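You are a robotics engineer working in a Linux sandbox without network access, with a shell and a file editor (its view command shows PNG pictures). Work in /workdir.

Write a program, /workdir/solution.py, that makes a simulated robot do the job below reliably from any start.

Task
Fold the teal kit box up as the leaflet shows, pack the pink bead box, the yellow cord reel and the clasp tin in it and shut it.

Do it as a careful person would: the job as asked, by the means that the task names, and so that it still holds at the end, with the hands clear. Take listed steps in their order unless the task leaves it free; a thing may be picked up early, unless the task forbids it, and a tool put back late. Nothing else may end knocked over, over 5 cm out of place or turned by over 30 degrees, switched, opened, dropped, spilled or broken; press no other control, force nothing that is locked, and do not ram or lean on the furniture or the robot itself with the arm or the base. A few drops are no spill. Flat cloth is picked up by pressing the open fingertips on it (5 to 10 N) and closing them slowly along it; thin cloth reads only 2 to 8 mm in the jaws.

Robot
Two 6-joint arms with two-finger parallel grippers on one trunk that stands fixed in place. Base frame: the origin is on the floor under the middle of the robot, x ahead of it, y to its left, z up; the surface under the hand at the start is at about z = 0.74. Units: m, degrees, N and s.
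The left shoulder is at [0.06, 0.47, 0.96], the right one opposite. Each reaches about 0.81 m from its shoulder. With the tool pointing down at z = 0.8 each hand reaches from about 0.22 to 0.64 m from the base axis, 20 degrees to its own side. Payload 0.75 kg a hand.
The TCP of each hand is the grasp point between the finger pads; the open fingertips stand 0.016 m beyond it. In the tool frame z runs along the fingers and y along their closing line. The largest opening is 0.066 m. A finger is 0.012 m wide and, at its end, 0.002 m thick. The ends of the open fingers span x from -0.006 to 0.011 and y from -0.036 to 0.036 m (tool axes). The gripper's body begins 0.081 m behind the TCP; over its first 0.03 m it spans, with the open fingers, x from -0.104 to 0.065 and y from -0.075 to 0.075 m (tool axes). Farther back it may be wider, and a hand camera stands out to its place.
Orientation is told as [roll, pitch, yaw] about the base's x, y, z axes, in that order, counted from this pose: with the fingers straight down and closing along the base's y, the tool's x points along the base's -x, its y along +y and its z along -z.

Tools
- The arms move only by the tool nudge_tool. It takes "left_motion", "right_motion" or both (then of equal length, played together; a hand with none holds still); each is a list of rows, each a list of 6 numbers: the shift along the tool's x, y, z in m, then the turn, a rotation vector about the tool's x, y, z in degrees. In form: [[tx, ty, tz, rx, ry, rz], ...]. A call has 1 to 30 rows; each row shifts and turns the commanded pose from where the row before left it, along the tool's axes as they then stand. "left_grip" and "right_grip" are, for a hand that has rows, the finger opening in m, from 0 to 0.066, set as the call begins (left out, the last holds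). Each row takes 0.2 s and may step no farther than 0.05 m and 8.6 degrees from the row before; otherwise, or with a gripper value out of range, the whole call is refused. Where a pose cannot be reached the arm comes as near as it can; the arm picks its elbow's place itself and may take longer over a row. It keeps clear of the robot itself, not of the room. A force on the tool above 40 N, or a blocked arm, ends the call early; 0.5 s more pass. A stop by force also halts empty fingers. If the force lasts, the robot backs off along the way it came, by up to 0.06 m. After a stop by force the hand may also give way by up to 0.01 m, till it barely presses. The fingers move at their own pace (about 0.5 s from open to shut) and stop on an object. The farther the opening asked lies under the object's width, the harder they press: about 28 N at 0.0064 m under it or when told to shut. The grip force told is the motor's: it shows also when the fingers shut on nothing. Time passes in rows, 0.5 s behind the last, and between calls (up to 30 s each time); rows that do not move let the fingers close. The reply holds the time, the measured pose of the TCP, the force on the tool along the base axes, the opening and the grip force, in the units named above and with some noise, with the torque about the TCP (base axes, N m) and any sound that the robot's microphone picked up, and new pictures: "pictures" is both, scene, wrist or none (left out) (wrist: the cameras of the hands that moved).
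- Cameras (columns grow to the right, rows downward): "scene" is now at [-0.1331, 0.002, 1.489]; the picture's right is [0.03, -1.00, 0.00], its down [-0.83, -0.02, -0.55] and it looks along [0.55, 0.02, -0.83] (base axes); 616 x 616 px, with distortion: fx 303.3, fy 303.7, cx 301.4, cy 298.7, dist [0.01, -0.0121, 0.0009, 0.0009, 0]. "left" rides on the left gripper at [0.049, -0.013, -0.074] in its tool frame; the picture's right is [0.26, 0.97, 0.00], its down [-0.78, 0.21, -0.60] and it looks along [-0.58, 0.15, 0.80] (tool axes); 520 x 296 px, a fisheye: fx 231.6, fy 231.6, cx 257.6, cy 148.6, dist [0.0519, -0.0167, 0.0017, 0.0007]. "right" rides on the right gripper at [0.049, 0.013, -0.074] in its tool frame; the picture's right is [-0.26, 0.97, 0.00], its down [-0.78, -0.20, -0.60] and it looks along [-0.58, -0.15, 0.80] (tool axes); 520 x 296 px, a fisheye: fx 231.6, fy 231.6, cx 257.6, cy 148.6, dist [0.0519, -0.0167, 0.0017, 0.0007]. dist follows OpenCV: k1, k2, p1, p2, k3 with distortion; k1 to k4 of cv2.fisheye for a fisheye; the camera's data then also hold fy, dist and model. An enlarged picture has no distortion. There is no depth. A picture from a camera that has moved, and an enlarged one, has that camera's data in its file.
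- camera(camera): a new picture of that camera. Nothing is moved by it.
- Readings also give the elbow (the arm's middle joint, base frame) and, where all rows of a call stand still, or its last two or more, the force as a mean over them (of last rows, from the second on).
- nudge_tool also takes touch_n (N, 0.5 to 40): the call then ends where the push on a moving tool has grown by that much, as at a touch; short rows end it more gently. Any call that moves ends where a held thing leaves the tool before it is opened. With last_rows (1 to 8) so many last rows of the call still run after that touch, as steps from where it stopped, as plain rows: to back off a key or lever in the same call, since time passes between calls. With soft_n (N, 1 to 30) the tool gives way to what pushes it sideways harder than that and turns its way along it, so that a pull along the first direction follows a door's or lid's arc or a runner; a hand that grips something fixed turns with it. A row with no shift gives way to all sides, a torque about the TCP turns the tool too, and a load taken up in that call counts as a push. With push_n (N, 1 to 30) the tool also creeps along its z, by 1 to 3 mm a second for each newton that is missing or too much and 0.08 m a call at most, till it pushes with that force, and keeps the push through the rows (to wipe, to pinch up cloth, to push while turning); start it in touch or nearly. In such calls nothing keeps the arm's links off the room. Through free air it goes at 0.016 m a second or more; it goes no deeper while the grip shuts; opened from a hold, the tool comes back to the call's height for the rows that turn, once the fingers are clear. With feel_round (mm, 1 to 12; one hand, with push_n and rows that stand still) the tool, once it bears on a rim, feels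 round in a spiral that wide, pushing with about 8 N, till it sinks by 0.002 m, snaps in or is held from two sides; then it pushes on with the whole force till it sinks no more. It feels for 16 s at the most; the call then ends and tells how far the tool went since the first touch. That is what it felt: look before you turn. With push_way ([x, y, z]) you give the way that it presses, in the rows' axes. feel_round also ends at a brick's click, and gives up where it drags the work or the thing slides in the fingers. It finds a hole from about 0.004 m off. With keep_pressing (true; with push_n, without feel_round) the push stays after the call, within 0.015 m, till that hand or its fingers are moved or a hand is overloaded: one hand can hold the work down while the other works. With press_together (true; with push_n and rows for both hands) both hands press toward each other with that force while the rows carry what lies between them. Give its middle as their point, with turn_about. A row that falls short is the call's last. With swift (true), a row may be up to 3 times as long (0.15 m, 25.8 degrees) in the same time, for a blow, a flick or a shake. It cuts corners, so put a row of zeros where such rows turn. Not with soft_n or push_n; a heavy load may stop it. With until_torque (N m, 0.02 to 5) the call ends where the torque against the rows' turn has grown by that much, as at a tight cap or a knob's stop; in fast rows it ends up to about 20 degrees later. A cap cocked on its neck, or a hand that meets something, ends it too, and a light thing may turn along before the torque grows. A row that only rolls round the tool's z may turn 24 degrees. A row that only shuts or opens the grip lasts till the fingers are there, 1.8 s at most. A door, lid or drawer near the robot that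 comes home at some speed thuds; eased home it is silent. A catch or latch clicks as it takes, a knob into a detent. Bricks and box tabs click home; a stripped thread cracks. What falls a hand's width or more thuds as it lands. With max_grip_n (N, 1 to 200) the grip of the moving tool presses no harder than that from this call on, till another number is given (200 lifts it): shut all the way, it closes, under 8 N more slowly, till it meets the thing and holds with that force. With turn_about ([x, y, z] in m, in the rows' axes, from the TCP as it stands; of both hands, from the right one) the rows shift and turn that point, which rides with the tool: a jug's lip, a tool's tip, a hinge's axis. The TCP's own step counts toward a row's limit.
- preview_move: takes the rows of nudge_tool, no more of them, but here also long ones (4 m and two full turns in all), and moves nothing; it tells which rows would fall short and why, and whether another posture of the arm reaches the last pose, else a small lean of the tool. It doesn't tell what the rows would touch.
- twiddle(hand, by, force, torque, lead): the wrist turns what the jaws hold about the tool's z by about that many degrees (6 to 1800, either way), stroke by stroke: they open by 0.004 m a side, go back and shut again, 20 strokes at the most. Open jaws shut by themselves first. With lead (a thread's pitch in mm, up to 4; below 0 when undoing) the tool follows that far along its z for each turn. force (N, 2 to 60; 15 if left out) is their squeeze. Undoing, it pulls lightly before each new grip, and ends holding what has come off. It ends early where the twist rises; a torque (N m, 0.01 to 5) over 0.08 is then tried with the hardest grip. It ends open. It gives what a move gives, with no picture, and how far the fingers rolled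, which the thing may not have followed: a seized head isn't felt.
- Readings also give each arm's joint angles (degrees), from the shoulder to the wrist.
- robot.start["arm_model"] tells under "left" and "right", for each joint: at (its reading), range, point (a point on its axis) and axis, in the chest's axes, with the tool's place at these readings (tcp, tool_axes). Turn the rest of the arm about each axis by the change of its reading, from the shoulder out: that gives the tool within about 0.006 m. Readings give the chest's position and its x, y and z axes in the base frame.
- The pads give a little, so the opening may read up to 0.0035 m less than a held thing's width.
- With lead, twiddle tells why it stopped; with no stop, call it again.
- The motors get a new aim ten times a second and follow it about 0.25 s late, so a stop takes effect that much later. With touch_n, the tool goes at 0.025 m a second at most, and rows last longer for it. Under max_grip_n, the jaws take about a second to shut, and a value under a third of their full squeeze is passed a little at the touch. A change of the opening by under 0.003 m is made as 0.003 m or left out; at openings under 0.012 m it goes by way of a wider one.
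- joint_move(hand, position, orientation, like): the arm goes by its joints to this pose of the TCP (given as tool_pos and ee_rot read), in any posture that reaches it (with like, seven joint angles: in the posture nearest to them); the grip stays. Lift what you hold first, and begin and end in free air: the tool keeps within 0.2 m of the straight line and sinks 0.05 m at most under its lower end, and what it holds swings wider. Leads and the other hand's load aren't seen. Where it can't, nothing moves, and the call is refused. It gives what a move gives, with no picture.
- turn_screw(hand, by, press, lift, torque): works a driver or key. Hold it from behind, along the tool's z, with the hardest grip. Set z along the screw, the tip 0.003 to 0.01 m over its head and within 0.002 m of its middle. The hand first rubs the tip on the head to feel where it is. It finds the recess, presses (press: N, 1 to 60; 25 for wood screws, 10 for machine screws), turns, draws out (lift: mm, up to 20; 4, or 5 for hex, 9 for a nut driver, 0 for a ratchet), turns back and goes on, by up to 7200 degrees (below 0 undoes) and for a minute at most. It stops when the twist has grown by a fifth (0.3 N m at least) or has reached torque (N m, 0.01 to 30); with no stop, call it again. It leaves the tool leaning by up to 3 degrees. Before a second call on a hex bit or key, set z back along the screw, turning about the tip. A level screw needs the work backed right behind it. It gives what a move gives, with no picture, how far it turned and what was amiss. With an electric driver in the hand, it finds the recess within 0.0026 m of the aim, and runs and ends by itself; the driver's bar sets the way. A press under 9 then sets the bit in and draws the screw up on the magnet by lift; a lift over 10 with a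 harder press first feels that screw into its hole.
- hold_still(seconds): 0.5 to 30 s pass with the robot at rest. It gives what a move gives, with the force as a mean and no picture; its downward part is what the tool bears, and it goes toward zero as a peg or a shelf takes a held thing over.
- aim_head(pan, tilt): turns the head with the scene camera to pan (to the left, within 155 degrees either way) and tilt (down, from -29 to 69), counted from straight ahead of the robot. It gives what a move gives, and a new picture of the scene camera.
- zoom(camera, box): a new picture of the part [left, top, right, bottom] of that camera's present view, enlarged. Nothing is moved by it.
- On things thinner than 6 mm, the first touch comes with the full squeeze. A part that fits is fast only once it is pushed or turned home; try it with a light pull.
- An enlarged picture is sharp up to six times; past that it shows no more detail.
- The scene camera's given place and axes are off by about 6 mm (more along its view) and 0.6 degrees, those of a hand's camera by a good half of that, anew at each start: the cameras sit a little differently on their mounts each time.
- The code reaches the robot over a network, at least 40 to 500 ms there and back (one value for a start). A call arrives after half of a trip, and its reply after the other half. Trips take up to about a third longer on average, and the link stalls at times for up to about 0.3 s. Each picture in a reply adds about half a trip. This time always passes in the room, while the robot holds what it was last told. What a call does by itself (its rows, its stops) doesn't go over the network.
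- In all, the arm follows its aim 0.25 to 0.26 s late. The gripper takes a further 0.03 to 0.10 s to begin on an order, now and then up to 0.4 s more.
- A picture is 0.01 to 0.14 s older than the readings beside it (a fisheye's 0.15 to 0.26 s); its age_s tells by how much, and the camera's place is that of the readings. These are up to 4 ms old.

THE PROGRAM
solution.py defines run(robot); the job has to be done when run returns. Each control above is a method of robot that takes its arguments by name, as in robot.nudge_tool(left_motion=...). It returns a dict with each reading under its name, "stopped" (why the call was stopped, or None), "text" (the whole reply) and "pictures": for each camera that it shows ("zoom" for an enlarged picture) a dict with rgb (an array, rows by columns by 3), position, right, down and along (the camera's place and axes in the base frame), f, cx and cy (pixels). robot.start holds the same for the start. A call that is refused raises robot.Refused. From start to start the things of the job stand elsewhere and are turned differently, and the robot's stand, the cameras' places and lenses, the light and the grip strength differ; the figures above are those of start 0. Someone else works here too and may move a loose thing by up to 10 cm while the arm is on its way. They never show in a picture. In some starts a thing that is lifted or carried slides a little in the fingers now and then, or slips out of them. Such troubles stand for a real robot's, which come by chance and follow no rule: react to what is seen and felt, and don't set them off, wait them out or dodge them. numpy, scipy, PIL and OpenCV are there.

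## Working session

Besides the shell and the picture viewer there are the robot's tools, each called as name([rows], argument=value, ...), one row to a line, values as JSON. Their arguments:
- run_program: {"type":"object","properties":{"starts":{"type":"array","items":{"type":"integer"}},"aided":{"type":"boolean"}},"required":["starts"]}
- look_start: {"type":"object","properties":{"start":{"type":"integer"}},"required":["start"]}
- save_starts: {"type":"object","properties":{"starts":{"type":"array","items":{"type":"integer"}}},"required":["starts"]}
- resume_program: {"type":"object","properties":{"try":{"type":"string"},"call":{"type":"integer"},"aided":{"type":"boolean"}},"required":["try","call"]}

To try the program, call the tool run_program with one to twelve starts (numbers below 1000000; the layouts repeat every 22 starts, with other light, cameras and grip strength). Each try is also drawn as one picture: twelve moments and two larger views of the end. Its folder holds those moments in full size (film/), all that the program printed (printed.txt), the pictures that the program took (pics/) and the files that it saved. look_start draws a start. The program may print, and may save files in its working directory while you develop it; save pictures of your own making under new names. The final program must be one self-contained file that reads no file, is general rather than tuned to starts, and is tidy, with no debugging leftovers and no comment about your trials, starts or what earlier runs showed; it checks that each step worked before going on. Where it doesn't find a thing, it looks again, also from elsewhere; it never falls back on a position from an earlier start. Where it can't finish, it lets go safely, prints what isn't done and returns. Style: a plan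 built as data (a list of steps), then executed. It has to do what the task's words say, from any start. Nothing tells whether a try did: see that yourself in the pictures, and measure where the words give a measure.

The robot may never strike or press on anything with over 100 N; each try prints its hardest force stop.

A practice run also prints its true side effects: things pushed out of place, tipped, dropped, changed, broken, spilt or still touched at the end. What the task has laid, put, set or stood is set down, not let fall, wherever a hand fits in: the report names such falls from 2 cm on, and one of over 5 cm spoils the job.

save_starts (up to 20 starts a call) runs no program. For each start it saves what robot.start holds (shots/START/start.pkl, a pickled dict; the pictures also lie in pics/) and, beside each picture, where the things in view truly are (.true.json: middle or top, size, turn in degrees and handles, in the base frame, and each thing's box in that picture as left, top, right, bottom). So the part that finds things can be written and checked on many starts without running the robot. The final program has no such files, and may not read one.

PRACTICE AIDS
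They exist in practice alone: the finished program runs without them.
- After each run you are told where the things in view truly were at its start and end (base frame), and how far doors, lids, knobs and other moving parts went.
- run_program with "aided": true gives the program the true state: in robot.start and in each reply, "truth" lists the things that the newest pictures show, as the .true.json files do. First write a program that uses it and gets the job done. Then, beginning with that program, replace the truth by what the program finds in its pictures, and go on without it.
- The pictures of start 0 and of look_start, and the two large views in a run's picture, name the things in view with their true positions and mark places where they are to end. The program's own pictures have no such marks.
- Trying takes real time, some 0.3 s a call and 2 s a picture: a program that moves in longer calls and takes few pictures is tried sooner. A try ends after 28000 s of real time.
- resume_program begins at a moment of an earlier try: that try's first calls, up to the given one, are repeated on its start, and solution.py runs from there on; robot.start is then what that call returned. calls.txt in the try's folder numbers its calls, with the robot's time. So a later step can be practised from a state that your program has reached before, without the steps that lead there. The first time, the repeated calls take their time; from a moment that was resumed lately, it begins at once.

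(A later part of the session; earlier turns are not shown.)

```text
done: check that the work area is clear
done: fold the front wall up and lock the inner wall
done: fold the far wing up
done: fold the near wing up
done: fold the flap up
done: fold the back wall up
done: pack the pink bead box
done: pack the yellow cord reel
trouble (pack the clasp tin): stopped in row 9 (right hand): the held thing left the tool; the commanded pose is now the measured one
done: pack the clasp tin
done: shut the lid

start 113: the program ran to its end; ended at 987 s after 702 calls; force stops 1, the hardest at 40 N; side effects: none; picture: runs/099_start113/film.png
truly, at the start (base frame, m): teal kit box middle [0.427, 0.072, 0.741], turned 160.0 degrees; pink bead box middle [0.34, 0.351, 0.75], turned -2.0 degrees; teal kit box inside top [0.426, 0.07, 0.743], turned 160.0 degrees; yellow cord reel middle [0.49, 0.353, 0.75], turned -31.0 degrees; clasp tin middle [0.387, -0.326, 0.749], turned -109.0 degrees; teal kit box right front ear middle [0.36, 0.216, 0.741], turned to -0.0 degrees (shut 90.0, open 0.0); teal kit box inner wall middle [0.487, 0.233, 0.741], turned to -0.0 degrees (shut 90.0, open 0.0); teal kit box wall top middle [0.477, 0.206, 0.741], turned to -0.0 degrees (shut 90.0, open 0.0); teal kit box front wall middle [0.466, 0.178, 0.741], turned to -0.0 degrees (shut 90.0, open 0.0); teal kit box right lid wing middle [0.252, -0.103, 0.741], turned to 0.0 degrees (shut 90.0, open 0.0); teal kit box right back ear middle [0.282, 0.006, 0.741], turned to 0.0 degrees (shut 90.0, open 0.0); teal kit box lid middle [0.349, -0.136, 0.741], turned to 0.0 degrees (shut 90.0, open 0.0); teal kit box back wall middle [0.387, -0.035, 0.741], turned to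 -0.0 degrees (shut 90.0, open 0.0); teal kit box right side middle [0.321, 0.111, 0.741], turned to 0.0 degrees (shut 90.0, open 0.0); teal kit box lid flap middle [0.313, -0.233, 0.741], turned to 0.0 degrees (shut 90.0, open 0.0); teal kit box left lid wing middle [0.444, -0.175, 0.741], turned to 0.0 degrees (shut 90.0, open 0.0)
truly, at the end (base frame, m): teal kit box middle [0.393, 0.061, 0.741], turned -177.0 degrees; pink bead box middle [0.401, 0.465, 0.75], turned 2.0 degrees; teal kit box inside top [0.393, 0.059, 0.743], turned -177.0 degrees; yellow cord reel middle [0.49, 0.353, 0.75], turned -31.0 degrees; clasp tin middle [0.499, -0.364, 0.749], turned -108.0 degrees; teal kit box lid flap middle [0.412, -0.264, 0.742], turned to 0.2 degrees (shut 90.0, open 0.0); resin bangle middle [0.53, -0.73, 0.889], turned 0.0 degrees; teal kit box wall top middle [0.386, 0.18, 0.787], turned to 39.6 degrees (shut 90.0, open 0.0); teal kit box inner wall middle [0.388, 0.154, 0.798], turned to 71.5 degrees (shut 90.0, open 0.0); teal kit box front wall middle [0.387, 0.163, 0.762], turned to 51.9 degrees (shut 90.0, open 0.0); teal kit box right lid wing middle [0.304, -0.17, 0.742], turned to 0.9 degrees (shut 90.0, open 0.0); teal kit box right front ear middle [0.326, 0.141, 0.773], turned to 88.9 degrees (shut 90.0, open 0.0); teal kit box lid middle [0.406, -0.16, 0.742], turned to -0.0 degrees (shut 90.0, open 0.0); teal kit box left front ear middle [0.446, 0.148, 0.769], turned to 87.9 degrees (shut 90.0, open 0.0); teal kit box left lid wing middle [0.508, -0.158, 0.742], turned to 0.2 degrees (shut 90.0, open 0.0)
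truly, parts that move: teal kit box right front ear turns from 90 (shut) to 0 (open) degrees: -0 at the start, -9.1 to 166.1 on the way, 88.9 at the end; teal kit box inner wall turns from 90 (shut) to 0 (open) degrees: -0 at the start, -0 to 119.8 on the way, 71.5 at the end; teal kit box wall top turns from 90 (shut) to 0 (open) degrees: -0 at the start, -1.5 to 72.3 on the way, 39.6 at the end; teal kit box front wall turns from 90 (shut) to 0 (open) degrees: -0 at the start, -2.8 to 91.2 on the way, 51.9 at the end; teal kit box right lid wing turns from 90 (shut) to 0 (open) degrees: 0 at the start, 0 to 1 on the way, 0.9 at the end; teal kit box right back ear turns from 90 (shut) to 0 (open) degrees: 0 at the start, -9.2 to 166.9 on the way, 74.2 at the end; teal kit box lid turns from 90 (shut) to 0 (open) degrees: 0 at the start, -0.2 to 0.3 on the way, -0 at the end; teal kit box back wall turns from 90 (shut) to 0 (open) degrees: -0 at the start, -0.5 to 1 on the way, 0 at the end
done: find and measure the blank
done: clear the work area
done: loosen the inner wall
done: fold the far side up
done: fold the near side up
done: set the far side upright
done: fold the front ears in
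done: fold the back ears in
done: check that the work area is clear
trouble (fold the front wall up and lock the inner wall): the inner wall's tabs did not take
trouble (fold the front wall up and lock the inner wall): the inner wall's tabs did not take
trouble (fold the front wall up and lock the inner wall): the inner wall's tabs did not take
trouble (fold the front wall up and lock the inner wall): the inner wall's tabs did not take
not done: fold the front wall up and lock the inner wall; fold the far wing up; fold the near wing up; fold the flap up; fold the back wall up; pack the pink bead box; pack the yellow cord reel; pack the clasp tin; shut the lid

start 114: the program ran to its end; ended at 1560 s after 943 calls; force stops 0; side effects: none; picture: runs/099_start114/film.png
truly, at the start (base frame, m): teal kit box middle [0.429, 0.093, 0.741], turned 157.0 degrees; pink bead box middle [0.539, 0.351, 0.75], turned 62.0 degrees; teal kit box inside top [0.428, 0.091, 0.743], turned 157.0 degrees; yellow cord reel middle [0.405, 0.453, 0.75], turned 139.0 degrees; clasp tin middle [0.463, -0.356, 0.749], turned -74.0 degrees; teal kit box right front ear middle [0.37, 0.241, 0.741], turned to -0.0 degrees (shut 90.0, open 0.0); teal kit box lid middle [0.341, -0.11, 0.741], turned to 0.0 degrees (shut 90.0, open 0.0); teal kit box right side middle [0.325, 0.138, 0.741], turned to 0.0 degrees (shut 90.0, open 0.0); teal kit box back wall middle [0.384, -0.011, 0.741], turned to -0.0 degrees (shut 90.0, open 0.0); teal kit box front wall middle [0.474, 0.197, 0.741], turned to -0.0 degrees (shut 90.0, open 0.0); teal kit box right lid wing middle [0.245, -0.073, 0.741], turned to 0.0 degrees (shut 90.0, open 0.0); teal kit box wall top middle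 [0.486, 0.224, 0.741], turned to -0.0 degrees (shut 90.0, open 0.0); teal kit box inner wall middle [0.497, 0.251, 0.741], turned to -0.0 degrees (shut 90.0, open 0.0); teal kit box right back ear middle [0.28, 0.034, 0.741], turned to 0.0 degrees (shut 90.0, open 0.0); teal kit box left lid wing middle [0.434, -0.154, 0.741], turned to 0.0 degrees (shut 90.0, open 0.0); teal kit box lid flap middle [0.3, -0.205, 0.741], turned to 0.0 degrees (shut 90.0, open 0.0)
truly, at the end (base frame, m): teal kit box middle [0.396, 0.059, 0.741], turned -179.0 degrees; teal kit box inside top [0.396, 0.057, 0.743], turned -179.0 degrees; yellow cord reel middle [0.439, 0.072, 0.753], turned 131.0 degrees; resin bangle middle [0.53, -0.68, 0.889], turned 0.0 degrees; teal kit box wall top middle [0.395, 0.143, 0.794], turned to 91.3 degrees (shut 90.0, open 0.0); teal kit box right front ear middle [0.338, 0.142, 0.768], turned to 89.6 degrees (shut 90.0, open 0.0); teal kit box front wall middle [0.395, 0.146, 0.768], turned to 89.5 degrees (shut 90.0, open 0.0); teal kit box inner wall middle [0.395, 0.139, 0.768], turned to 87.9 degrees (shut 90.0, open 0.0); teal kit box lid flap middle [0.395, 0.134, 0.766], turned to 85.3 degrees (shut 90.0, open 0.0); resin bangle middle [0.53, -0.82, 0.889], turned 0.0 degrees
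truly, parts that move: teal kit box right front ear turns from 90 (shut) to 0 (open) degrees: -0 at the start, -14.2 to 165 on the way, 89.6 at the end; teal kit box lid turns from 90 (shut) to 0 (open) degrees: 0 at the start, -1.5 to 94.5 on the way, 94.5 at the end; teal kit box right side turns from 90 (shut) to 0 (open) degrees: 0 at the start, 0 to 142.5 on the way, 89.6 at the end; teal kit box back wall turns from 90 (shut) to 0 (open) degrees: -0 at the start, -0.4 to 90.5 on the way, 87.8 at the end; teal kit box front wall turns from 90 (shut) to 0 (open) degrees: -0 at the start, -0.2 to 90.7 on the way, 89.5 at the end; teal kit box right lid wing turns from 90 (shut) to 0 (open) degrees: 0 at the start, 0 to 160.9 on the way, 89.8 at the end; teal kit box wall top turns from 90 (shut) to 0 (open) degrees: -0 at the start, -0 to 97.3 on the way, 91.3 at the end; teal kit box inner wall turns from 90 (shut) to 0 (open) degrees: -0 at the start, -0 to 104.2 on the way, 87.9 at the end
done: find and measure the blank
done: clear the work area
done: loosen the inner wall
done: fold the far side up
done: fold the near side up
done: set the far side upright
done: fold the front ears in
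done: fold the back ears in
done: check that the work area is clear
done: fold the front wall up and lock the inner wall
done: fold the far wing up
done: fold the near wing up
done: fold the flap up
done: fold the back wall up
done: pack the pink bead box
done: pack the yellow cord reel
done: pack the clasp tin
done: shut the lid

start 115: the program ran to its end; ended at 1414 s after 943 calls; force stops 0; side effects: none; picture: runs/099_start115/film.png
truly, at the start (base frame, m): teal kit box middle [0.446, -0.091, 0.741], turned -174.0 degrees; pink bead box middle [0.437, 0.188, 0.75], turned 10.0 degrees; teal kit box inside top [0.447, -0.093, 0.743], turned -174.0 degrees; yellow cord reel middle [0.56, 0.31, 0.75], turned -118.0 degrees; clasp tin middle [0.508, -0.548, 0.749], turned 82.0 degrees; teal kit box inner wall middle [0.429, 0.081, 0.741], turned to -0.0 degrees (shut 90.0, open 0.0); teal kit box right front ear middle [0.323, 0.01, 0.741], turned to -0.0 degrees (shut 90.0, open 0.0); teal kit box wall top middle [0.432, 0.052, 0.741], turned to -0.0 degrees (shut 90.0, open 0.0); teal kit box front wall middle [0.435, 0.022, 0.741], turned to -0.0 degrees (shut 90.0, open 0.0); teal kit box right back ear middle [0.345, -0.214, 0.741], turned to 0.0 degrees (shut 90.0, open 0.0); teal kit box back wall middle [0.458, -0.204, 0.741], turned to -0.0 degrees (shut 90.0, open 0.0); teal kit box right lid wing middle [0.367, -0.325, 0.741], turned to 0.0 degrees (shut 90.0, open 0.0); teal kit box right side middle [0.334, -0.102, 0.741], turned to 0.0 degrees (shut 90.0, open 0.0); teal kit box lid middle [0.469, -0.311, 0.741], turned to 0.0 degrees (shut 90.0, open 0.0); teal kit box left front ear middle [0.547, 0.032, 0.741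], turned to -0.0 degrees (shut 90.0, open 0.0); teal kit box left back ear middle [0.57, -0.192, 0.741], turned to 0.0 degrees (shut 90.0, open 0.0)
truly, at the end (base frame, m): teal kit box middle [0.407, 0.059, 0.741], turned 179.0 degrees; teal kit box inside top [0.407, 0.057, 0.743], turned 179.0 degrees; yellow cord reel middle [0.452, 0.069, 0.753], turned -108.0 degrees; teal kit box wall top middle [0.409, 0.142, 0.794], turned to 92.5 degrees (shut 90.0, open 0.0); teal kit box right front ear middle [0.351, 0.143, 0.768], turned to 89.6 degrees (shut 90.0, open 0.0); teal kit box front wall middle [0.409, 0.146, 0.768], turned to 89.5 degrees (shut 90.0, open 0.0); wooden rod middle [0.525, 0.78, 0.825], turned -90.0 degrees; teal kit box inner wall middle [0.408, 0.139, 0.768], turned to 86.7 degrees (shut 90.0, open 0.0); teal kit box lid flap middle [0.408, 0.134, 0.766], turned to 86.3 degrees (shut 90.0, open 0.0); wooden rod middle [0.525, 0.825, 0.825], turned -90.0 degrees
truly, parts that move: teal kit box inner wall turns from 90 (shut) to 0 (open) degrees: -0 at the start, -0 to 111 on the way, 86.7 at the end; teal kit box right front ear turns from 90 (shut) to 0 (open) degrees: -0 at the start, -13.3 to 166.2 on the way, 89.6 at the end; teal kit box wall top turns from 90 (shut) to 0 (open) degrees: -0 at the start, -0 to 98.1 on the way, 92.5 at the end; teal kit box front wall turns from 90 (shut) to 0 (open) degrees: -0 at the start, -0.2 to 90.8 on the way, 89.5 at the end; teal kit box right back ear turns from 90 (shut) to 0 (open) degrees: 0 at the start, -13.4 to 166.5 on the way, 89.5 at the end; teal kit box back wall turns from 90 (shut) to 0 (open) degrees: -0 at the start, -0.7 to 90.5 on the way, 88.7 at the end; teal kit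 box right lid wing turns from 90 (shut) to 0 (open) degrees: 0 at the start, 0 to 161.5 on the way, 89.4 at the end; teal kit box right side turns from 90 (shut) to 0 (open) degrees: 0 at the start, 0 to 142 on the way, 89.6 at the end
done: find and measure the blank
done: clear the work area
done: loosen the inner wall
done: fold the far side up
done: fold the near side up
done: set the far side upright
done: fold the front ears in
done: fold the back ears in
done: check that the work area is clear
done: fold the front wall up and lock the inner wall
done: fold the far wing up
done: fold the near wing up
done: fold the flap up
done: fold the back wall up
done: pack the pink bead box
done: pack the yellow cord reel
done: pack the clasp tin
done: shut the lid

start 117: the program ran to its end; ended at 1545 s after 921 calls; force stops 0; side effects: none; picture: runs/099_start117/film.png
truly, at the start (base frame, m): teal kit box middle [0.493, 0.036, 0.741], turned -179.0 degrees; pink bead box middle [0.445, 0.3, 0.75], turned 83.0 degrees; teal kit box inside top [0.493, 0.034, 0.743], turned -179.0 degrees; yellow cord reel middle [0.688, 0.299, 0.75], turned 67.0 degrees; clasp tin middle [0.388, -0.459, 0.749], turned -107.0 degrees; teal kit box right front ear middle [0.377, 0.146, 0.741], turned to -0.0 degrees (shut 90.0, open 0.0); teal kit box wall top middle [0.489, 0.179, 0.741], turned to -0.0 degrees (shut 90.0, open 0.0); teal kit box front wall middle [0.49, 0.149, 0.741], turned to -0.0 degrees (shut 90.0, open 0.0); teal kit box inner wall middle [0.489, 0.208, 0.741], turned to -0.0 degrees (shut 90.0, open 0.0); teal kit box right side middle [0.38, 0.033, 0.741], turned to -0.0 degrees (shut 90.0, open 0.0); teal kit box left front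 ear middle [0.603, 0.151, 0.741], turned to -0.0 degrees (shut 90.0, open 0.0); teal kit box right back ear middle [0.383, -0.079, 0.741], turned to 0.0 degrees (shut 90.0, open 0.0); teal kit box left side middle [0.606, 0.038, 0.741], turned to -0.0 degrees (shut 90.0, open 0.0); teal kit box back wall middle [0.496, -0.078, 0.741], turned to -0.0 degrees (shut 90.0, open 0.0); teal kit box right lid wing middle [0.396, -0.191, 0.741], turned to 0.0 degrees (shut 90.0, open 0.0); teal kit box left back ear middle [0.609, -0.074, 0.741], turned to 0.0 degrees (shut 90.0, open 0.0)
truly, at the end (base frame, m): teal kit box middle [0.405, 0.058, 0.741], turned -180.0 degrees; teal kit box inside top [0.405, 0.056, 0.743], turned -180.0 degrees; yellow cord reel middle [0.448, 0.067, 0.753], turned 78.0 degrees; teal kit box wall top middle [0.404, 0.142, 0.794], turned to 93.5 degrees (shut 90.0, open 0.0); teal kit box right front ear middle [0.347, 0.141, 0.768], turned to 89.6 degrees (shut 90.0, open 0.0); teal kit box front wall middle [0.404, 0.145, 0.768], turned to 89.5 degrees (shut 90.0, open 0.0); teal kit box inner wall middle [0.404, 0.138, 0.768], turned to 85.8 degrees (shut 90.0, open 0.0); teal kit box lid flap middle [0.404, 0.133, 0.766], turned to 85.6 degrees (shut 90.0, open 0.0)
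truly, parts that move: teal kit box right front ear turns from 90 (shut) to 0 (open) degrees: -0 at the start, -15.1 to 166.2 on the way, 89.6 at the end; teal kit box wall top turns from 90 (shut) to 0 (open) degrees: -0 at the start, -0 to 98.1 on the way, 93.5 at the end; teal kit box front wall turns from 90 (shut) to 0 (open) degrees: -0 at the start, -0.2 to 90.6 on the way, 89.5 at the end; teal kit box inner wall turns from 90 (shut) to 0 (open) degrees: -0 at the start, -0 to 112.5 on the way, 85.8 at the end; teal kit box right side turns from 90 (shut) to 0 (open) degrees: -0 at the start, -0 to 143.9 on the way, 90 at the end; teal kit box left front ear turns from 90 (shut) to 0 (open) degrees: -0 at the start, -32.9 to 163.8 on the way, 89.6 at the end; teal kit box right back ear turns from 90 (shut) to 0 (open) degrees: 0 at the start, -15.3 to 164.9 on the way, 89.5 at the end; teal kit box left side turns from 90 (shut) to 0 (open) degrees: -0 at the start, -0 to 150.4 on the way, 89.6 at the end
done: find and measure the blank
done: clear the work area
done: loosen the inner wall
done: fold the far side up
done: fold the near side up
done: set the far side upright
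done: fold the front ears in
done: fold the back ears in
done: check that the work area is clear
done: fold the front wall up and lock the inner wall
done: fold the far wing up
done: fold the near wing up
done: fold the flap up
done: fold the back wall up
done: pack the pink bead box
done: pack the yellow cord reel
done: pack the clasp tin
done: shut the lid

start 122: the program ran to its end; ended at 1564 s after 953 calls; force stops 1, the hardest at 40 N; side effects: none; picture: runs/099_start122/film.png
truly, at the start (base frame, m): teal kit box middle [0.396, -0.041, 0.741], turned 175.0 degrees; pink bead box middle [0.558, 0.284, 0.75], turned -122.0 degrees; teal kit box inside top [0.395, -0.043, 0.743], turned 175.0 degrees; yellow cord reel middle [0.307, 0.268, 0.75], turned -45.0 degrees; clasp tin middle [0.39, -0.469, 0.749], turned 48.0 degrees; teal kit box back wall middle [0.386, -0.154, 0.741], turned to -0.0 degrees (shut 90.0, open 0.0); teal kit box right back ear middle [0.273, -0.143, 0.741], turned to 0.0 degrees (shut 90.0, open 0.0); teal kit box right side middle [0.283, -0.031, 0.741], turned to -0.0 degrees (shut 90.0, open 0.0); teal kit box right lid wing middle [0.274, -0.256, 0.741], turned to 0.0 degrees (shut 90.0, open 0.0); teal kit box lid middle [0.376, -0.261, 0.741], turned to 0.0 degrees (shut 90.0, open 0.0); teal kit box left back ear middle [0.498, -0.163, 0.741], turned to 0.0 degrees (shut 90.0, open 0.0); teal kit box right front ear middle [0.293, 0.081, 0.741], turned to -0.0 degrees (shut 90.0, open 0.0); teal kit box left side middle [0.508, -0.051, 0.741], turned to -0.0 degrees (shut 90.0, open 0.0); teal kit box wall top middle [0.408, 0.102, 0.741], turned to -0.0 degrees (shut 90.0, open 0.0);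 teal kit box inner wall middle [0.411, 0.131, 0.741], turned to -0.0 degrees (shut 90.0, open 0.0); teal kit box front wall middle [0.406, 0.072, 0.741], turned to -0.0 degrees (shut 90.0, open 0.0)
truly, at the end (base frame, m): teal kit box middle [0.392, 0.066, 0.741], turned 180.0 degrees; teal kit box inside top [0.392, 0.064, 0.743], turned 180.0 degrees; yellow cord reel middle [0.437, 0.076, 0.753], turned -36.0 degrees; wooden rod middle [0.425, 0.78, 0.825], turned -90.0 degrees; teal kit box wall top middle [0.393, 0.149, 0.794], turned to 92.2 degrees (shut 90.0, open 0.0); teal kit box right front ear middle [0.335, 0.149, 0.768], turned to 89.6 degrees (shut 90.0, open 0.0); teal kit box front wall middle [0.393, 0.152, 0.768], turned to 89.5 degrees (shut 90.0, open 0.0); wooden rod middle [0.425, 0.825, 0.825], turned -90.0 degrees; teal kit box inner wall middle [0.393, 0.145, 0.768], turned to 87.0 degrees (shut 90.0, open 0.0); teal kit box lid flap middle [0.393, 0.141, 0.766], turned to 85.4 degrees (shut 90.0, open 0.0); rod stand middle [0.425, 0.825, 0.753], turned -90.0 degrees; wooden rod middle [0.425, 0.87, 0.825], turned -90.0 degrees
truly, parts that move: teal kit box back wall turns from 90 (shut) to 0 (open) degrees: -0 at the start, -0.5 to 90.5 on the way, 87.8 at the end; teal kit box right back ear turns from 90 (shut) to 0 (open) degrees: 0 at the start, -9.4 to 166.8 on the way, 89.5 at the end; teal kit box right side turns from 90 (shut) to 0 (open) degrees: -0 at the start, -0 to 141.3 on the way, 89.8 at the end; teal kit box right lid wing turns from 90 (shut) to 0 (open) degrees: 0 at the start, 0 to 158.2 on the way, 88.5 at the end; teal kit box lid turns from 90 (shut) to 0 (open) degrees: 0 at the start, -1.5 to 94.4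 on the way, 94.4 at the end; teal kit box left back ear turns from 90 (shut) to 0 (open) degrees: 0 at the start, -29.3 to 165.3 on the way, 89.5 at the end; teal kit box right front ear turns from 90 (shut) to 0 (open) degrees: -0 at the start, -9.2 to 166.8 on the way, 89.6 at the end; teal kit box left side turns from 90 (shut) to 0 (open) degrees: -0 at the start, -0 to 148.2 on the way, 89.7 at the end
done: find and measure the blank
done: clear the work area
done: loosen the inner wall
done: fold the far side up
done: fold the near side up
done: set the far side upright
done: fold the front ears in
done: fold the back ears in
done: check that the work area is clear
done: fold the front wall up and lock the inner wall
done: fold the far wing up
done: fold the near wing up
done: fold the flap up
done: fold the back wall up
done: pack the pink bead box
done: pack the yellow cord reel
done: pack the clasp tin
done: shut the lid

start 123: the program ran to its end; ended at 1479 s after 969 calls; force stops 0; side effects: none; picture: runs/099_start123/film.png
truly, at the start (base frame, m): teal kit box middle [0.414, 0.115, 0.741], turned 174.0 degrees; pink bead box middle [0.323, 0.427, 0.75], turned -92.0 degrees; teal kit box inside top [0.414, 0.114, 0.743], turned 174.0 degrees; yellow cord reel middle [0.602, 0.328, 0.75], turned -23.0 degrees; clasp tin middle [0.599, -0.318, 0.749], turned -133.0 degrees; teal kit box inner wall middle [0.433, 0.287, 0.741], turned to -0.0 degrees (shut 90.0, open 0.0); teal kit box wall top middle [0.429, 0.258, 0.741], turned to -0.0 degrees (shut 90.0, open 0.0); teal kit box front wall middle [0.426, 0.228, 0.741], turned to -0.0 degrees (shut 90.0, open 0.0); teal kit box lid middle [0.39, -0.105, 0.741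], turned to 0.0 degrees (shut 90.0, open 0.0); teal kit box back wall middle [0.402, 0.003, 0.741], turned to -0.0 degrees (shut 90.0, open 0.0); teal kit box right lid wing middle [0.288, -0.097, 0.741], turned to 0.0 degrees (shut 90.0, open 0.0); teal kit box right back ear middle [0.289, 0.016, 0.741], turned to 0.0 degrees (shut 90.0, open 0.0); teal kit box left front ear middle [0.538, 0.215, 0.741], turned to -0.0 degrees (shut 90.0, open 0.0); teal kit box right front ear middle [0.314, 0.239, 0.741], turned to -0.0 degrees (shut 90.0, open 0.0); teal kit box left lid wing middle [0.492, -0.119, 0.741], turned to 0.0 degrees (shut 90.0, open 0.0); teal kit box lid flap middle [0.379, -0.208, 0.741], turned to 0.0 degrees (shut 90.0, open 0.0)
truly, at the end (base frame, m): teal kit box middle [0.394, 0.065, 0.741], turned -179.0 degrees; teal kit box inside top [0.394, 0.063, 0.743], turned -179.0 degrees; yellow cord reel middle [0.436, 0.076, 0.753], turned -13.0 degrees; resin bangle middle [0.53, -0.68, 0.889], turned 0.0 degrees; teal kit box wall top middle [0.393, 0.148, 0.795], turned to 90.3 degrees (shut 90.0, open 0.0); teal kit box right front ear middle [0.336, 0.148, 0.768], turned to 89.6 degrees (shut 90.0, open 0.0); teal kit box front wall middle [0.393, 0.152, 0.768], turned to 89.5 degrees (shut 90.0, open 0.0); teal kit box inner wall middle [0.393, 0.145, 0.768], turned to 88.9 degrees (shut 90.0, open 0.0); teal kit box lid flap middle [0.393, 0.14, 0.766], turned to 86.3 degrees (shut 90.0, open 0.0); resin bangle middle [0.53, -0.82, 0.889], turned 0.0 degrees
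truly, parts that move: teal kit box inner wall turns from 90 (shut) to 0 (open) degrees: -0 at the start, -0 to 113.8 on the way, 88.9 at the end; teal kit box wall top turns from 90 (shut) to 0 (open) degrees: -0 at the start, -0 to 97.7 on the way, 90.3 at the end; teal kit box front wall turns from 90 (shut) to 0 (open) degrees: -0 at the start, -0.2 to 91.2 on the way, 89.5 at the end; teal kit box lid turns from 90 (shut) to 0 (open) degrees: 0 at the start, -1.4 to 93.6 on the way, 93.6 at the end; teal kit box back wall turns from 90 (shut) to 0 (open) degrees: -0 at the start, -0.6 to 90.5 on the way, 88.7 at the end; teal kit box right lid wing turns from 90 (shut) to 0 (open) degrees: 0 at the start, 0 to 155.7 on the way, 88.1 at the end; teal kit box right back ear turns from 90 (shut) to 0 (open) degrees: 0 at the start, -11 to 165.2 on the way, 89.8 at the end; teal kit box left front ear turns from 90 (shut) to 0 (open) degrees: -0 at the start, -27.9 to 164.8 on the way, 89.6 at the end
done: find and measure the blank
done: clear the work area
done: loosen the inner wall
done: fold the far side up
done: fold the near side up
done: set the far side upright
done: fold the front ears in
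done: fold the back ears in
done: check that the work area is clear
done: fold the front wall up and lock the inner wall
done: fold the far wing up
done: fold the near wing up
done: fold the flap up
done: fold the back wall up
done: pack the pink bead box
done: pack the yellow cord reel
done: pack the clasp tin
done: shut the lid

start 124: the program ran to its end; ended at 1464 s after 888 calls; force stops 0; side effects: none; picture: runs/099_start124/film.png
truly, at the start (base frame, m): teal kit box middle [0.46, 0.003, 0.741], turned -176.0 degrees; pink bead box middle [0.471, 0.276, 0.75], turned 37.0 degrees; teal kit box inside top [0.46, 0.001, 0.743], turned -176.0 degrees; yellow cord reel middle [0.478, 0.402, 0.75], turned -57.0 degrees; clasp tin middle [0.425, -0.452, 0.749], turned -38.0 degrees; teal kit box right back ear middle [0.354, -0.117, 0.741], turned to 0.0 degrees (shut 90.0, open 0.0); teal kit box inner wall middle [0.449, 0.175, 0.741], turned to -0.0 degrees (shut 90.0, open 0.0); teal kit box wall top middle [0.451, 0.145, 0.741], turned to -0.0 degrees (shut 90.0, open 0.0); teal kit box right front ear middle [0.34, 0.108, 0.741], turned to -0.0 degrees (shut 90.0, open 0.0); teal kit box front wall middle [0.453, 0.116, 0.741], turned to -0.0 degrees (shut 90.0, open 0.0); teal kit box right side middle [0.347, -0.005, 0.741], turned to -0.0 degrees (shut 90.0, open 0.0); teal kit box right lid wing middle [0.372, -0.228, 0.741], turned to 0.0 degrees (shut 90.0, open 0.0); teal kit box back wall middle [0.467, -0.111, 0.741], turned to -0.0 degrees (shut 90.0, open 0.0); teal kit box lid middle [0.474, -0.218, 0.741], turned to 0.0 degrees (shut 90.0, open 0.0); teal kit box left front ear middle [0.566, 0.122, 0.741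], turned to -0.0 degrees (shut 90.0, open 0.0); teal kit box left back ear middle [0.58, -0.103, 0.741], turned to 0.0 degrees (shut 90.0, open 0.0)
truly, at the end (base frame, m): teal kit box middle [0.411, 0.057, 0.741], turned -179.0 degrees; teal kit box inside top [0.411, 0.055, 0.743], turned -179.0 degrees; yellow cord reel middle [0.457, 0.068, 0.753], turned -45.0 degrees; teal kit box wall top middle [0.41, 0.141, 0.794], turned to 90.7 degrees (shut 90.0, open 0.0); teal kit box right front ear middle [0.353, 0.14, 0.768], turned to 89.6 degrees (shut 90.0, open 0.0); teal kit box front wall middle [0.41, 0.144, 0.768], turned to 89.5 degrees (shut 90.0, open 0.0); teal kit box inner wall middle [0.41, 0.137, 0.768], turned to 88.5 degrees (shut 90.0, open 0.0); resin bangle middle [0.58, -0.78, 0.889], turned 0.0 degrees; teal kit box lid flap middle [0.41, 0.133, 0.766], turned to 86.4 degrees (shut 90.0, open 0.0)
truly, parts that move: teal kit box right back ear turns from 90 (shut) to 0 (open) degrees: 0 at the start, -14.7 to 166.8 on the way, 89.5 at the end; teal kit box inner wall turns from 90 (shut) to 0 (open) degrees: -0 at the start, -0 to 108.1 on the way, 88.5 at the end; teal kit box wall top turns from 90 (shut) to 0 (open) degrees: -0 at the start, -0 to 97.9 on the way, 90.7 at the end; teal kit box right front ear turns from 90 (shut) to 0 (open) degrees: -0 at the start, -14.5 to 165.3 on the way, 89.6 at the end; teal kit box front wall turns from 90 (shut) to 0 (open) degrees: -0 at the start, -0.2 to 90.6 on the way, 89.5 at the end; teal kit box right side turns from 90 (shut) to 0 (open) degrees: -0 at the start, -0 to 142.7 on the way, 89.7 at the end; teal kit box right lid wing turns from 90 (shut) to 0 (open) degrees: 0 at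 the start, 0 to 161 on the way, 88.9 at the end; teal kit box back wall turns from 90 (shut) to 0 (open) degrees: -0 at the start, -0.5 to 90.5 on the way, 88.7 at the end
done: find and measure the blank
done: clear the work area
done: loosen the inner wall
done: fold the far side up
done: fold the near side up
done: set the far side upright
done: fold the front ears in
done: fold the back ears in
done: check that the work area is clear
done: fold the front wall up and lock the inner wall
done: fold the far wing up
done: fold the near wing up
done: fold the flap up
done: fold the back wall up
done: pack the pink bead box
done: pack the yellow cord reel
done: pack the clasp tin
done: shut the lid

start 129: the program ran to its end; ended at 1723 s after 1033 calls; force stops 0; side effects: none; picture: runs/099_start129/film.png
truly, at the start (base frame, m): teal kit box middle [0.316, 0.027, 0.741], turned 148.0 degrees; pink bead box middle [0.469, 0.272, 0.75], turned 26.0 degrees; teal kit box inside top [0.315, 0.025, 0.743], turned 148.0 degrees; yellow cord reel middle [0.544, 0.19, 0.75], turned 179.0 degrees; clasp tin middle [0.366, -0.345, 0.749], turned -89.0 degrees; teal kit box back wall middle [0.257, -0.07, 0.741], turned to -0.0 degrees (shut 90.0, open 0.0); teal kit box left back ear middle [0.353, -0.128, 0.741], turned to 0.0 degrees (shut 90.0, open 0.0); teal kit box right front ear middle [0.279, 0.182, 0.741], turned to -0.0 degrees (shut 90.0, open 0.0); teal kit box lid middle [0.2, -0.162, 0.741], turned to -0.0 degrees (shut 90.0, open 0.0); teal kit box right back ear middle [0.161, -0.01, 0.741], turned to 0.0 degrees (shut 90.0, open 0.0); teal kit box front wall middle [0.375, 0.123, 0.741], turned to -0.0 degrees (shut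 90.0, open 0.0); teal kit box wall top middle [0.391, 0.149, 0.741], turned to -0.0 degrees (shut 90.0, open 0.0); teal kit box left side middle [0.412, -0.032, 0.741], turned to -0.0 degrees (shut 90.0, open 0.0); teal kit box inner wall middle [0.406, 0.174, 0.741], turned to -0.0 degrees (shut 90.0, open 0.0); teal kit box left lid wing middle [0.286, -0.218, 0.741], turned to 0.0 degrees (shut 90.0, open 0.0); teal kit box right side middle [0.22, 0.086, 0.741], turned to 0.0 degrees (shut 90.0, open 0.0)
truly, at the end (base frame, m): teal kit box middle [0.386, 0.067, 0.741], turned 179.0 degrees; yellow cord reel middle [0.429, 0.075, 0.753], turned -171.0 degrees; teal kit box wall top middle [0.387, 0.151, 0.794], turned to 92.2 degrees (shut 90.0, open 0.0); resin bangle middle [0.43, -0.83, 0.889], turned 0.0 degrees; teal kit box right front ear middle [0.33, 0.151, 0.768], turned to 89.6 degrees (shut 90.0, open 0.0); teal kit box front wall middle [0.387, 0.154, 0.768], turned to 89.5 degrees (shut 90.0, open 0.0); teal kit box inner wall middle [0.387, 0.147, 0.768], turned to 87.0 degrees (shut 90.0, open 0.0); wooden rod middle [0.375, 0.83, 0.825], turned -90.0 degrees; teal kit box lid flap middle [0.387, 0.142, 0.766], turned to 85.3 degrees (shut 90.0, open 0.0)
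truly, parts that move: teal kit box back wall turns from 90 (shut) to 0 (open) degrees: -0 at the start, -0.6 to 90.5 on the way, 87.8 at the end; teal kit box left back ear turns from 90 (shut) to 0 (open) degrees: 0 at the start, -31 to 164.8 on the way, 89.5 at the end; teal kit box right front ear turns from 90 (shut) to 0 (open) degrees: -0 at the start, -8.3 to 166.5 on the way, 89.6 at the end; teal kit box lid turns from 90 (shut) to 0 (open) degrees: -0 at the start, -1.5 to 94.5 on the way, 94.5 at the end; teal kit box right back ear turns from 90 (shut) to 0 (open) degrees: 0 at the start, -8.4 to 169.2 on the way, 89.5 at the end; teal kit box front wall turns from 90 (shut) to 0 (open) degrees: -0 at the start, -0.2 to 90.8 on the way, 89.5 at the end; teal kit box wall top turns from 90 (shut) to 0 (open) degrees: -0 at the start, -0.2 to 98.1 on the way, 92.2 at the end; teal kit box left side turns from 90 (shut) to 0 (open) degrees: -0 at the start, -0 to 149.8 on the way, 89.6 at the end
done: find and measure the blank
done: clear the work area
done: loosen the inner wall
done: fold the far side up
done: fold the near side up
done: set the far side upright
done: fold the front ears in
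done: fold the back ears in
done: check that the work area is clear
done: fold the front wall up and lock the inner wall
done: fold the far wing up
done: fold the near wing up
done: fold the flap up
done: fold the back wall up
done: pack the pink bead box
done: pack the yellow cord reel
trouble (pack the clasp tin): the clasp tin is not in the fingers
done: pack the clasp tin
done: shut the lid

start 130: the program ran to its end; ended at 1360 s after 916 calls; force stops 0; side effects: none; picture: runs/099_start130/film.png
truly, at the start (base frame, m): teal kit box middle [0.459, 0.112, 0.741], turned 179.0 degrees; pink bead box middle [0.312, 0.377, 0.75], turned 144.0 degrees; teal kit box inside top [0.459, 0.11, 0.743], turned 179.0 degrees; yellow cord reel middle [0.618, 0.348, 0.75], turned 151.0 degrees; clasp tin middle [0.494, -0.376, 0.749], turned 155.0 degrees; teal kit box right back ear middle [0.343, 0.002, 0.741], turned to 0.0 degrees (shut 90.0, open 0.0); teal kit box right lid wing middle [0.35, -0.11, 0.741], turned to 0.0 degrees (shut 90.0, open 0.0); teal kit box back wall middle [0.456, -0.001, 0.741], turned to -0.0 degrees (shut 90.0, open 0.0); teal kit box lid middle [0.453, -0.109, 0.741], turned to 0.0 degrees (shut 90.0, open 0.0); teal kit box right side middle [0.346, 0.115, 0.741], turned to -0.0 degrees (shut 90.0, open 0.0); teal kit box inner wall middle [0.463, 0.284, 0.741], turned to -0.0 degrees (shut 90.0, open 0.0); teal kit box lid flap middle [0.45, -0.213, 0.741], turned to 0.0 degrees (shut 90.0, open 0.0); teal kit box wall top middle [0.462, 0.255, 0.741], turned to -0.0 degrees (shut 90.0, open 0.0); teal kit box left lid wing middle [0.555, -0.115, 0.741], turned to 0.0 degrees (shut 90.0, open 0.0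); teal kit box left back ear middle [0.569, -0.004, 0.741], turned to 0.0 degrees (shut 90.0, open 0.0); teal kit box front wall middle [0.462, 0.225, 0.741], turned to -0.0 degrees (shut 90.0, open 0.0)
truly, at the end (base frame, m): teal kit box middle [0.398, 0.06, 0.741], turned -179.0 degrees; teal kit box inside top [0.398, 0.058, 0.743], turned -179.0 degrees; yellow cord reel middle [0.444, 0.071, 0.753], turned 162.0 degrees; resin bangle middle [0.53, -0.78, 0.889], turned 0.0 degrees; teal kit box wall top middle [0.396, 0.143, 0.794], turned to 94.2 degrees (shut 90.0, open 0.0); teal kit box right front ear middle [0.339, 0.142, 0.768], turned to 89.6 degrees (shut 90.0, open 0.0); teal kit box front wall middle [0.396, 0.147, 0.768], turned to 89.5 degrees (shut 90.0, open 0.0); teal kit box inner wall middle [0.396, 0.139, 0.768], turned to 85.0 degrees (shut 90.0, open 0.0); teal kit box lid flap middle [0.396, 0.135, 0.766], turned to 85.3 degrees (shut 90.0, open 0.0)
truly, parts that move: teal kit box right back ear turns from 90 (shut) to 0 (open) degrees: 0 at the start, -6.8 to 165.2 on the way, 89.5 at the end; teal kit box right lid wing turns from 90 (shut) to 0 (open) degrees: 0 at the start, 0 to 159.2 on the way, 89.8 at the end; teal kit box back wall turns from 90 (shut) to 0 (open) degrees: -0 at the start, -0.8 to 90.5 on the way, 87.7 at the end; teal kit box lid turns from 90 (shut) to 0 (open) degrees: 0 at the start, -1.5 to 94.5 on the way, 94.5 at the end; teal kit box right side turns from 90 (shut) to 0 (open) degrees: -0 at the start, -0 to 139.9 on the way, 89.7 at the end; teal kit box inner wall turns from 90 (shut) to 0 (open) degrees: -0 at the start, -0 to 111 on the way, 85 at the end; teal kit box lid flap turns from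 90 (shut) to 0 (open) degrees: 0 at the start, 0 to 131.1 on the way, 85.3 at the end; teal kit box wall top turns from 90 (shut) to 0 (open) degrees: -0 at the start, -0 to 98.2 on the way, 94.2 at the end
done: find and measure the blank
done: clear the work area
done: loosen the inner wall
done: fold the far side up
done: fold the near side up
done: set the far side upright
done: fold the front ears in
done: fold the back ears in
done: check that the work area is clear
done: fold the front wall up and lock the inner wall
done: fold the far wing up
done: fold the near wing up
done: fold the flap up
done: fold the back wall up
done: pack the pink bead box
done: pack the yellow cord reel
done: pack the clasp tin
done: shut the lid
```

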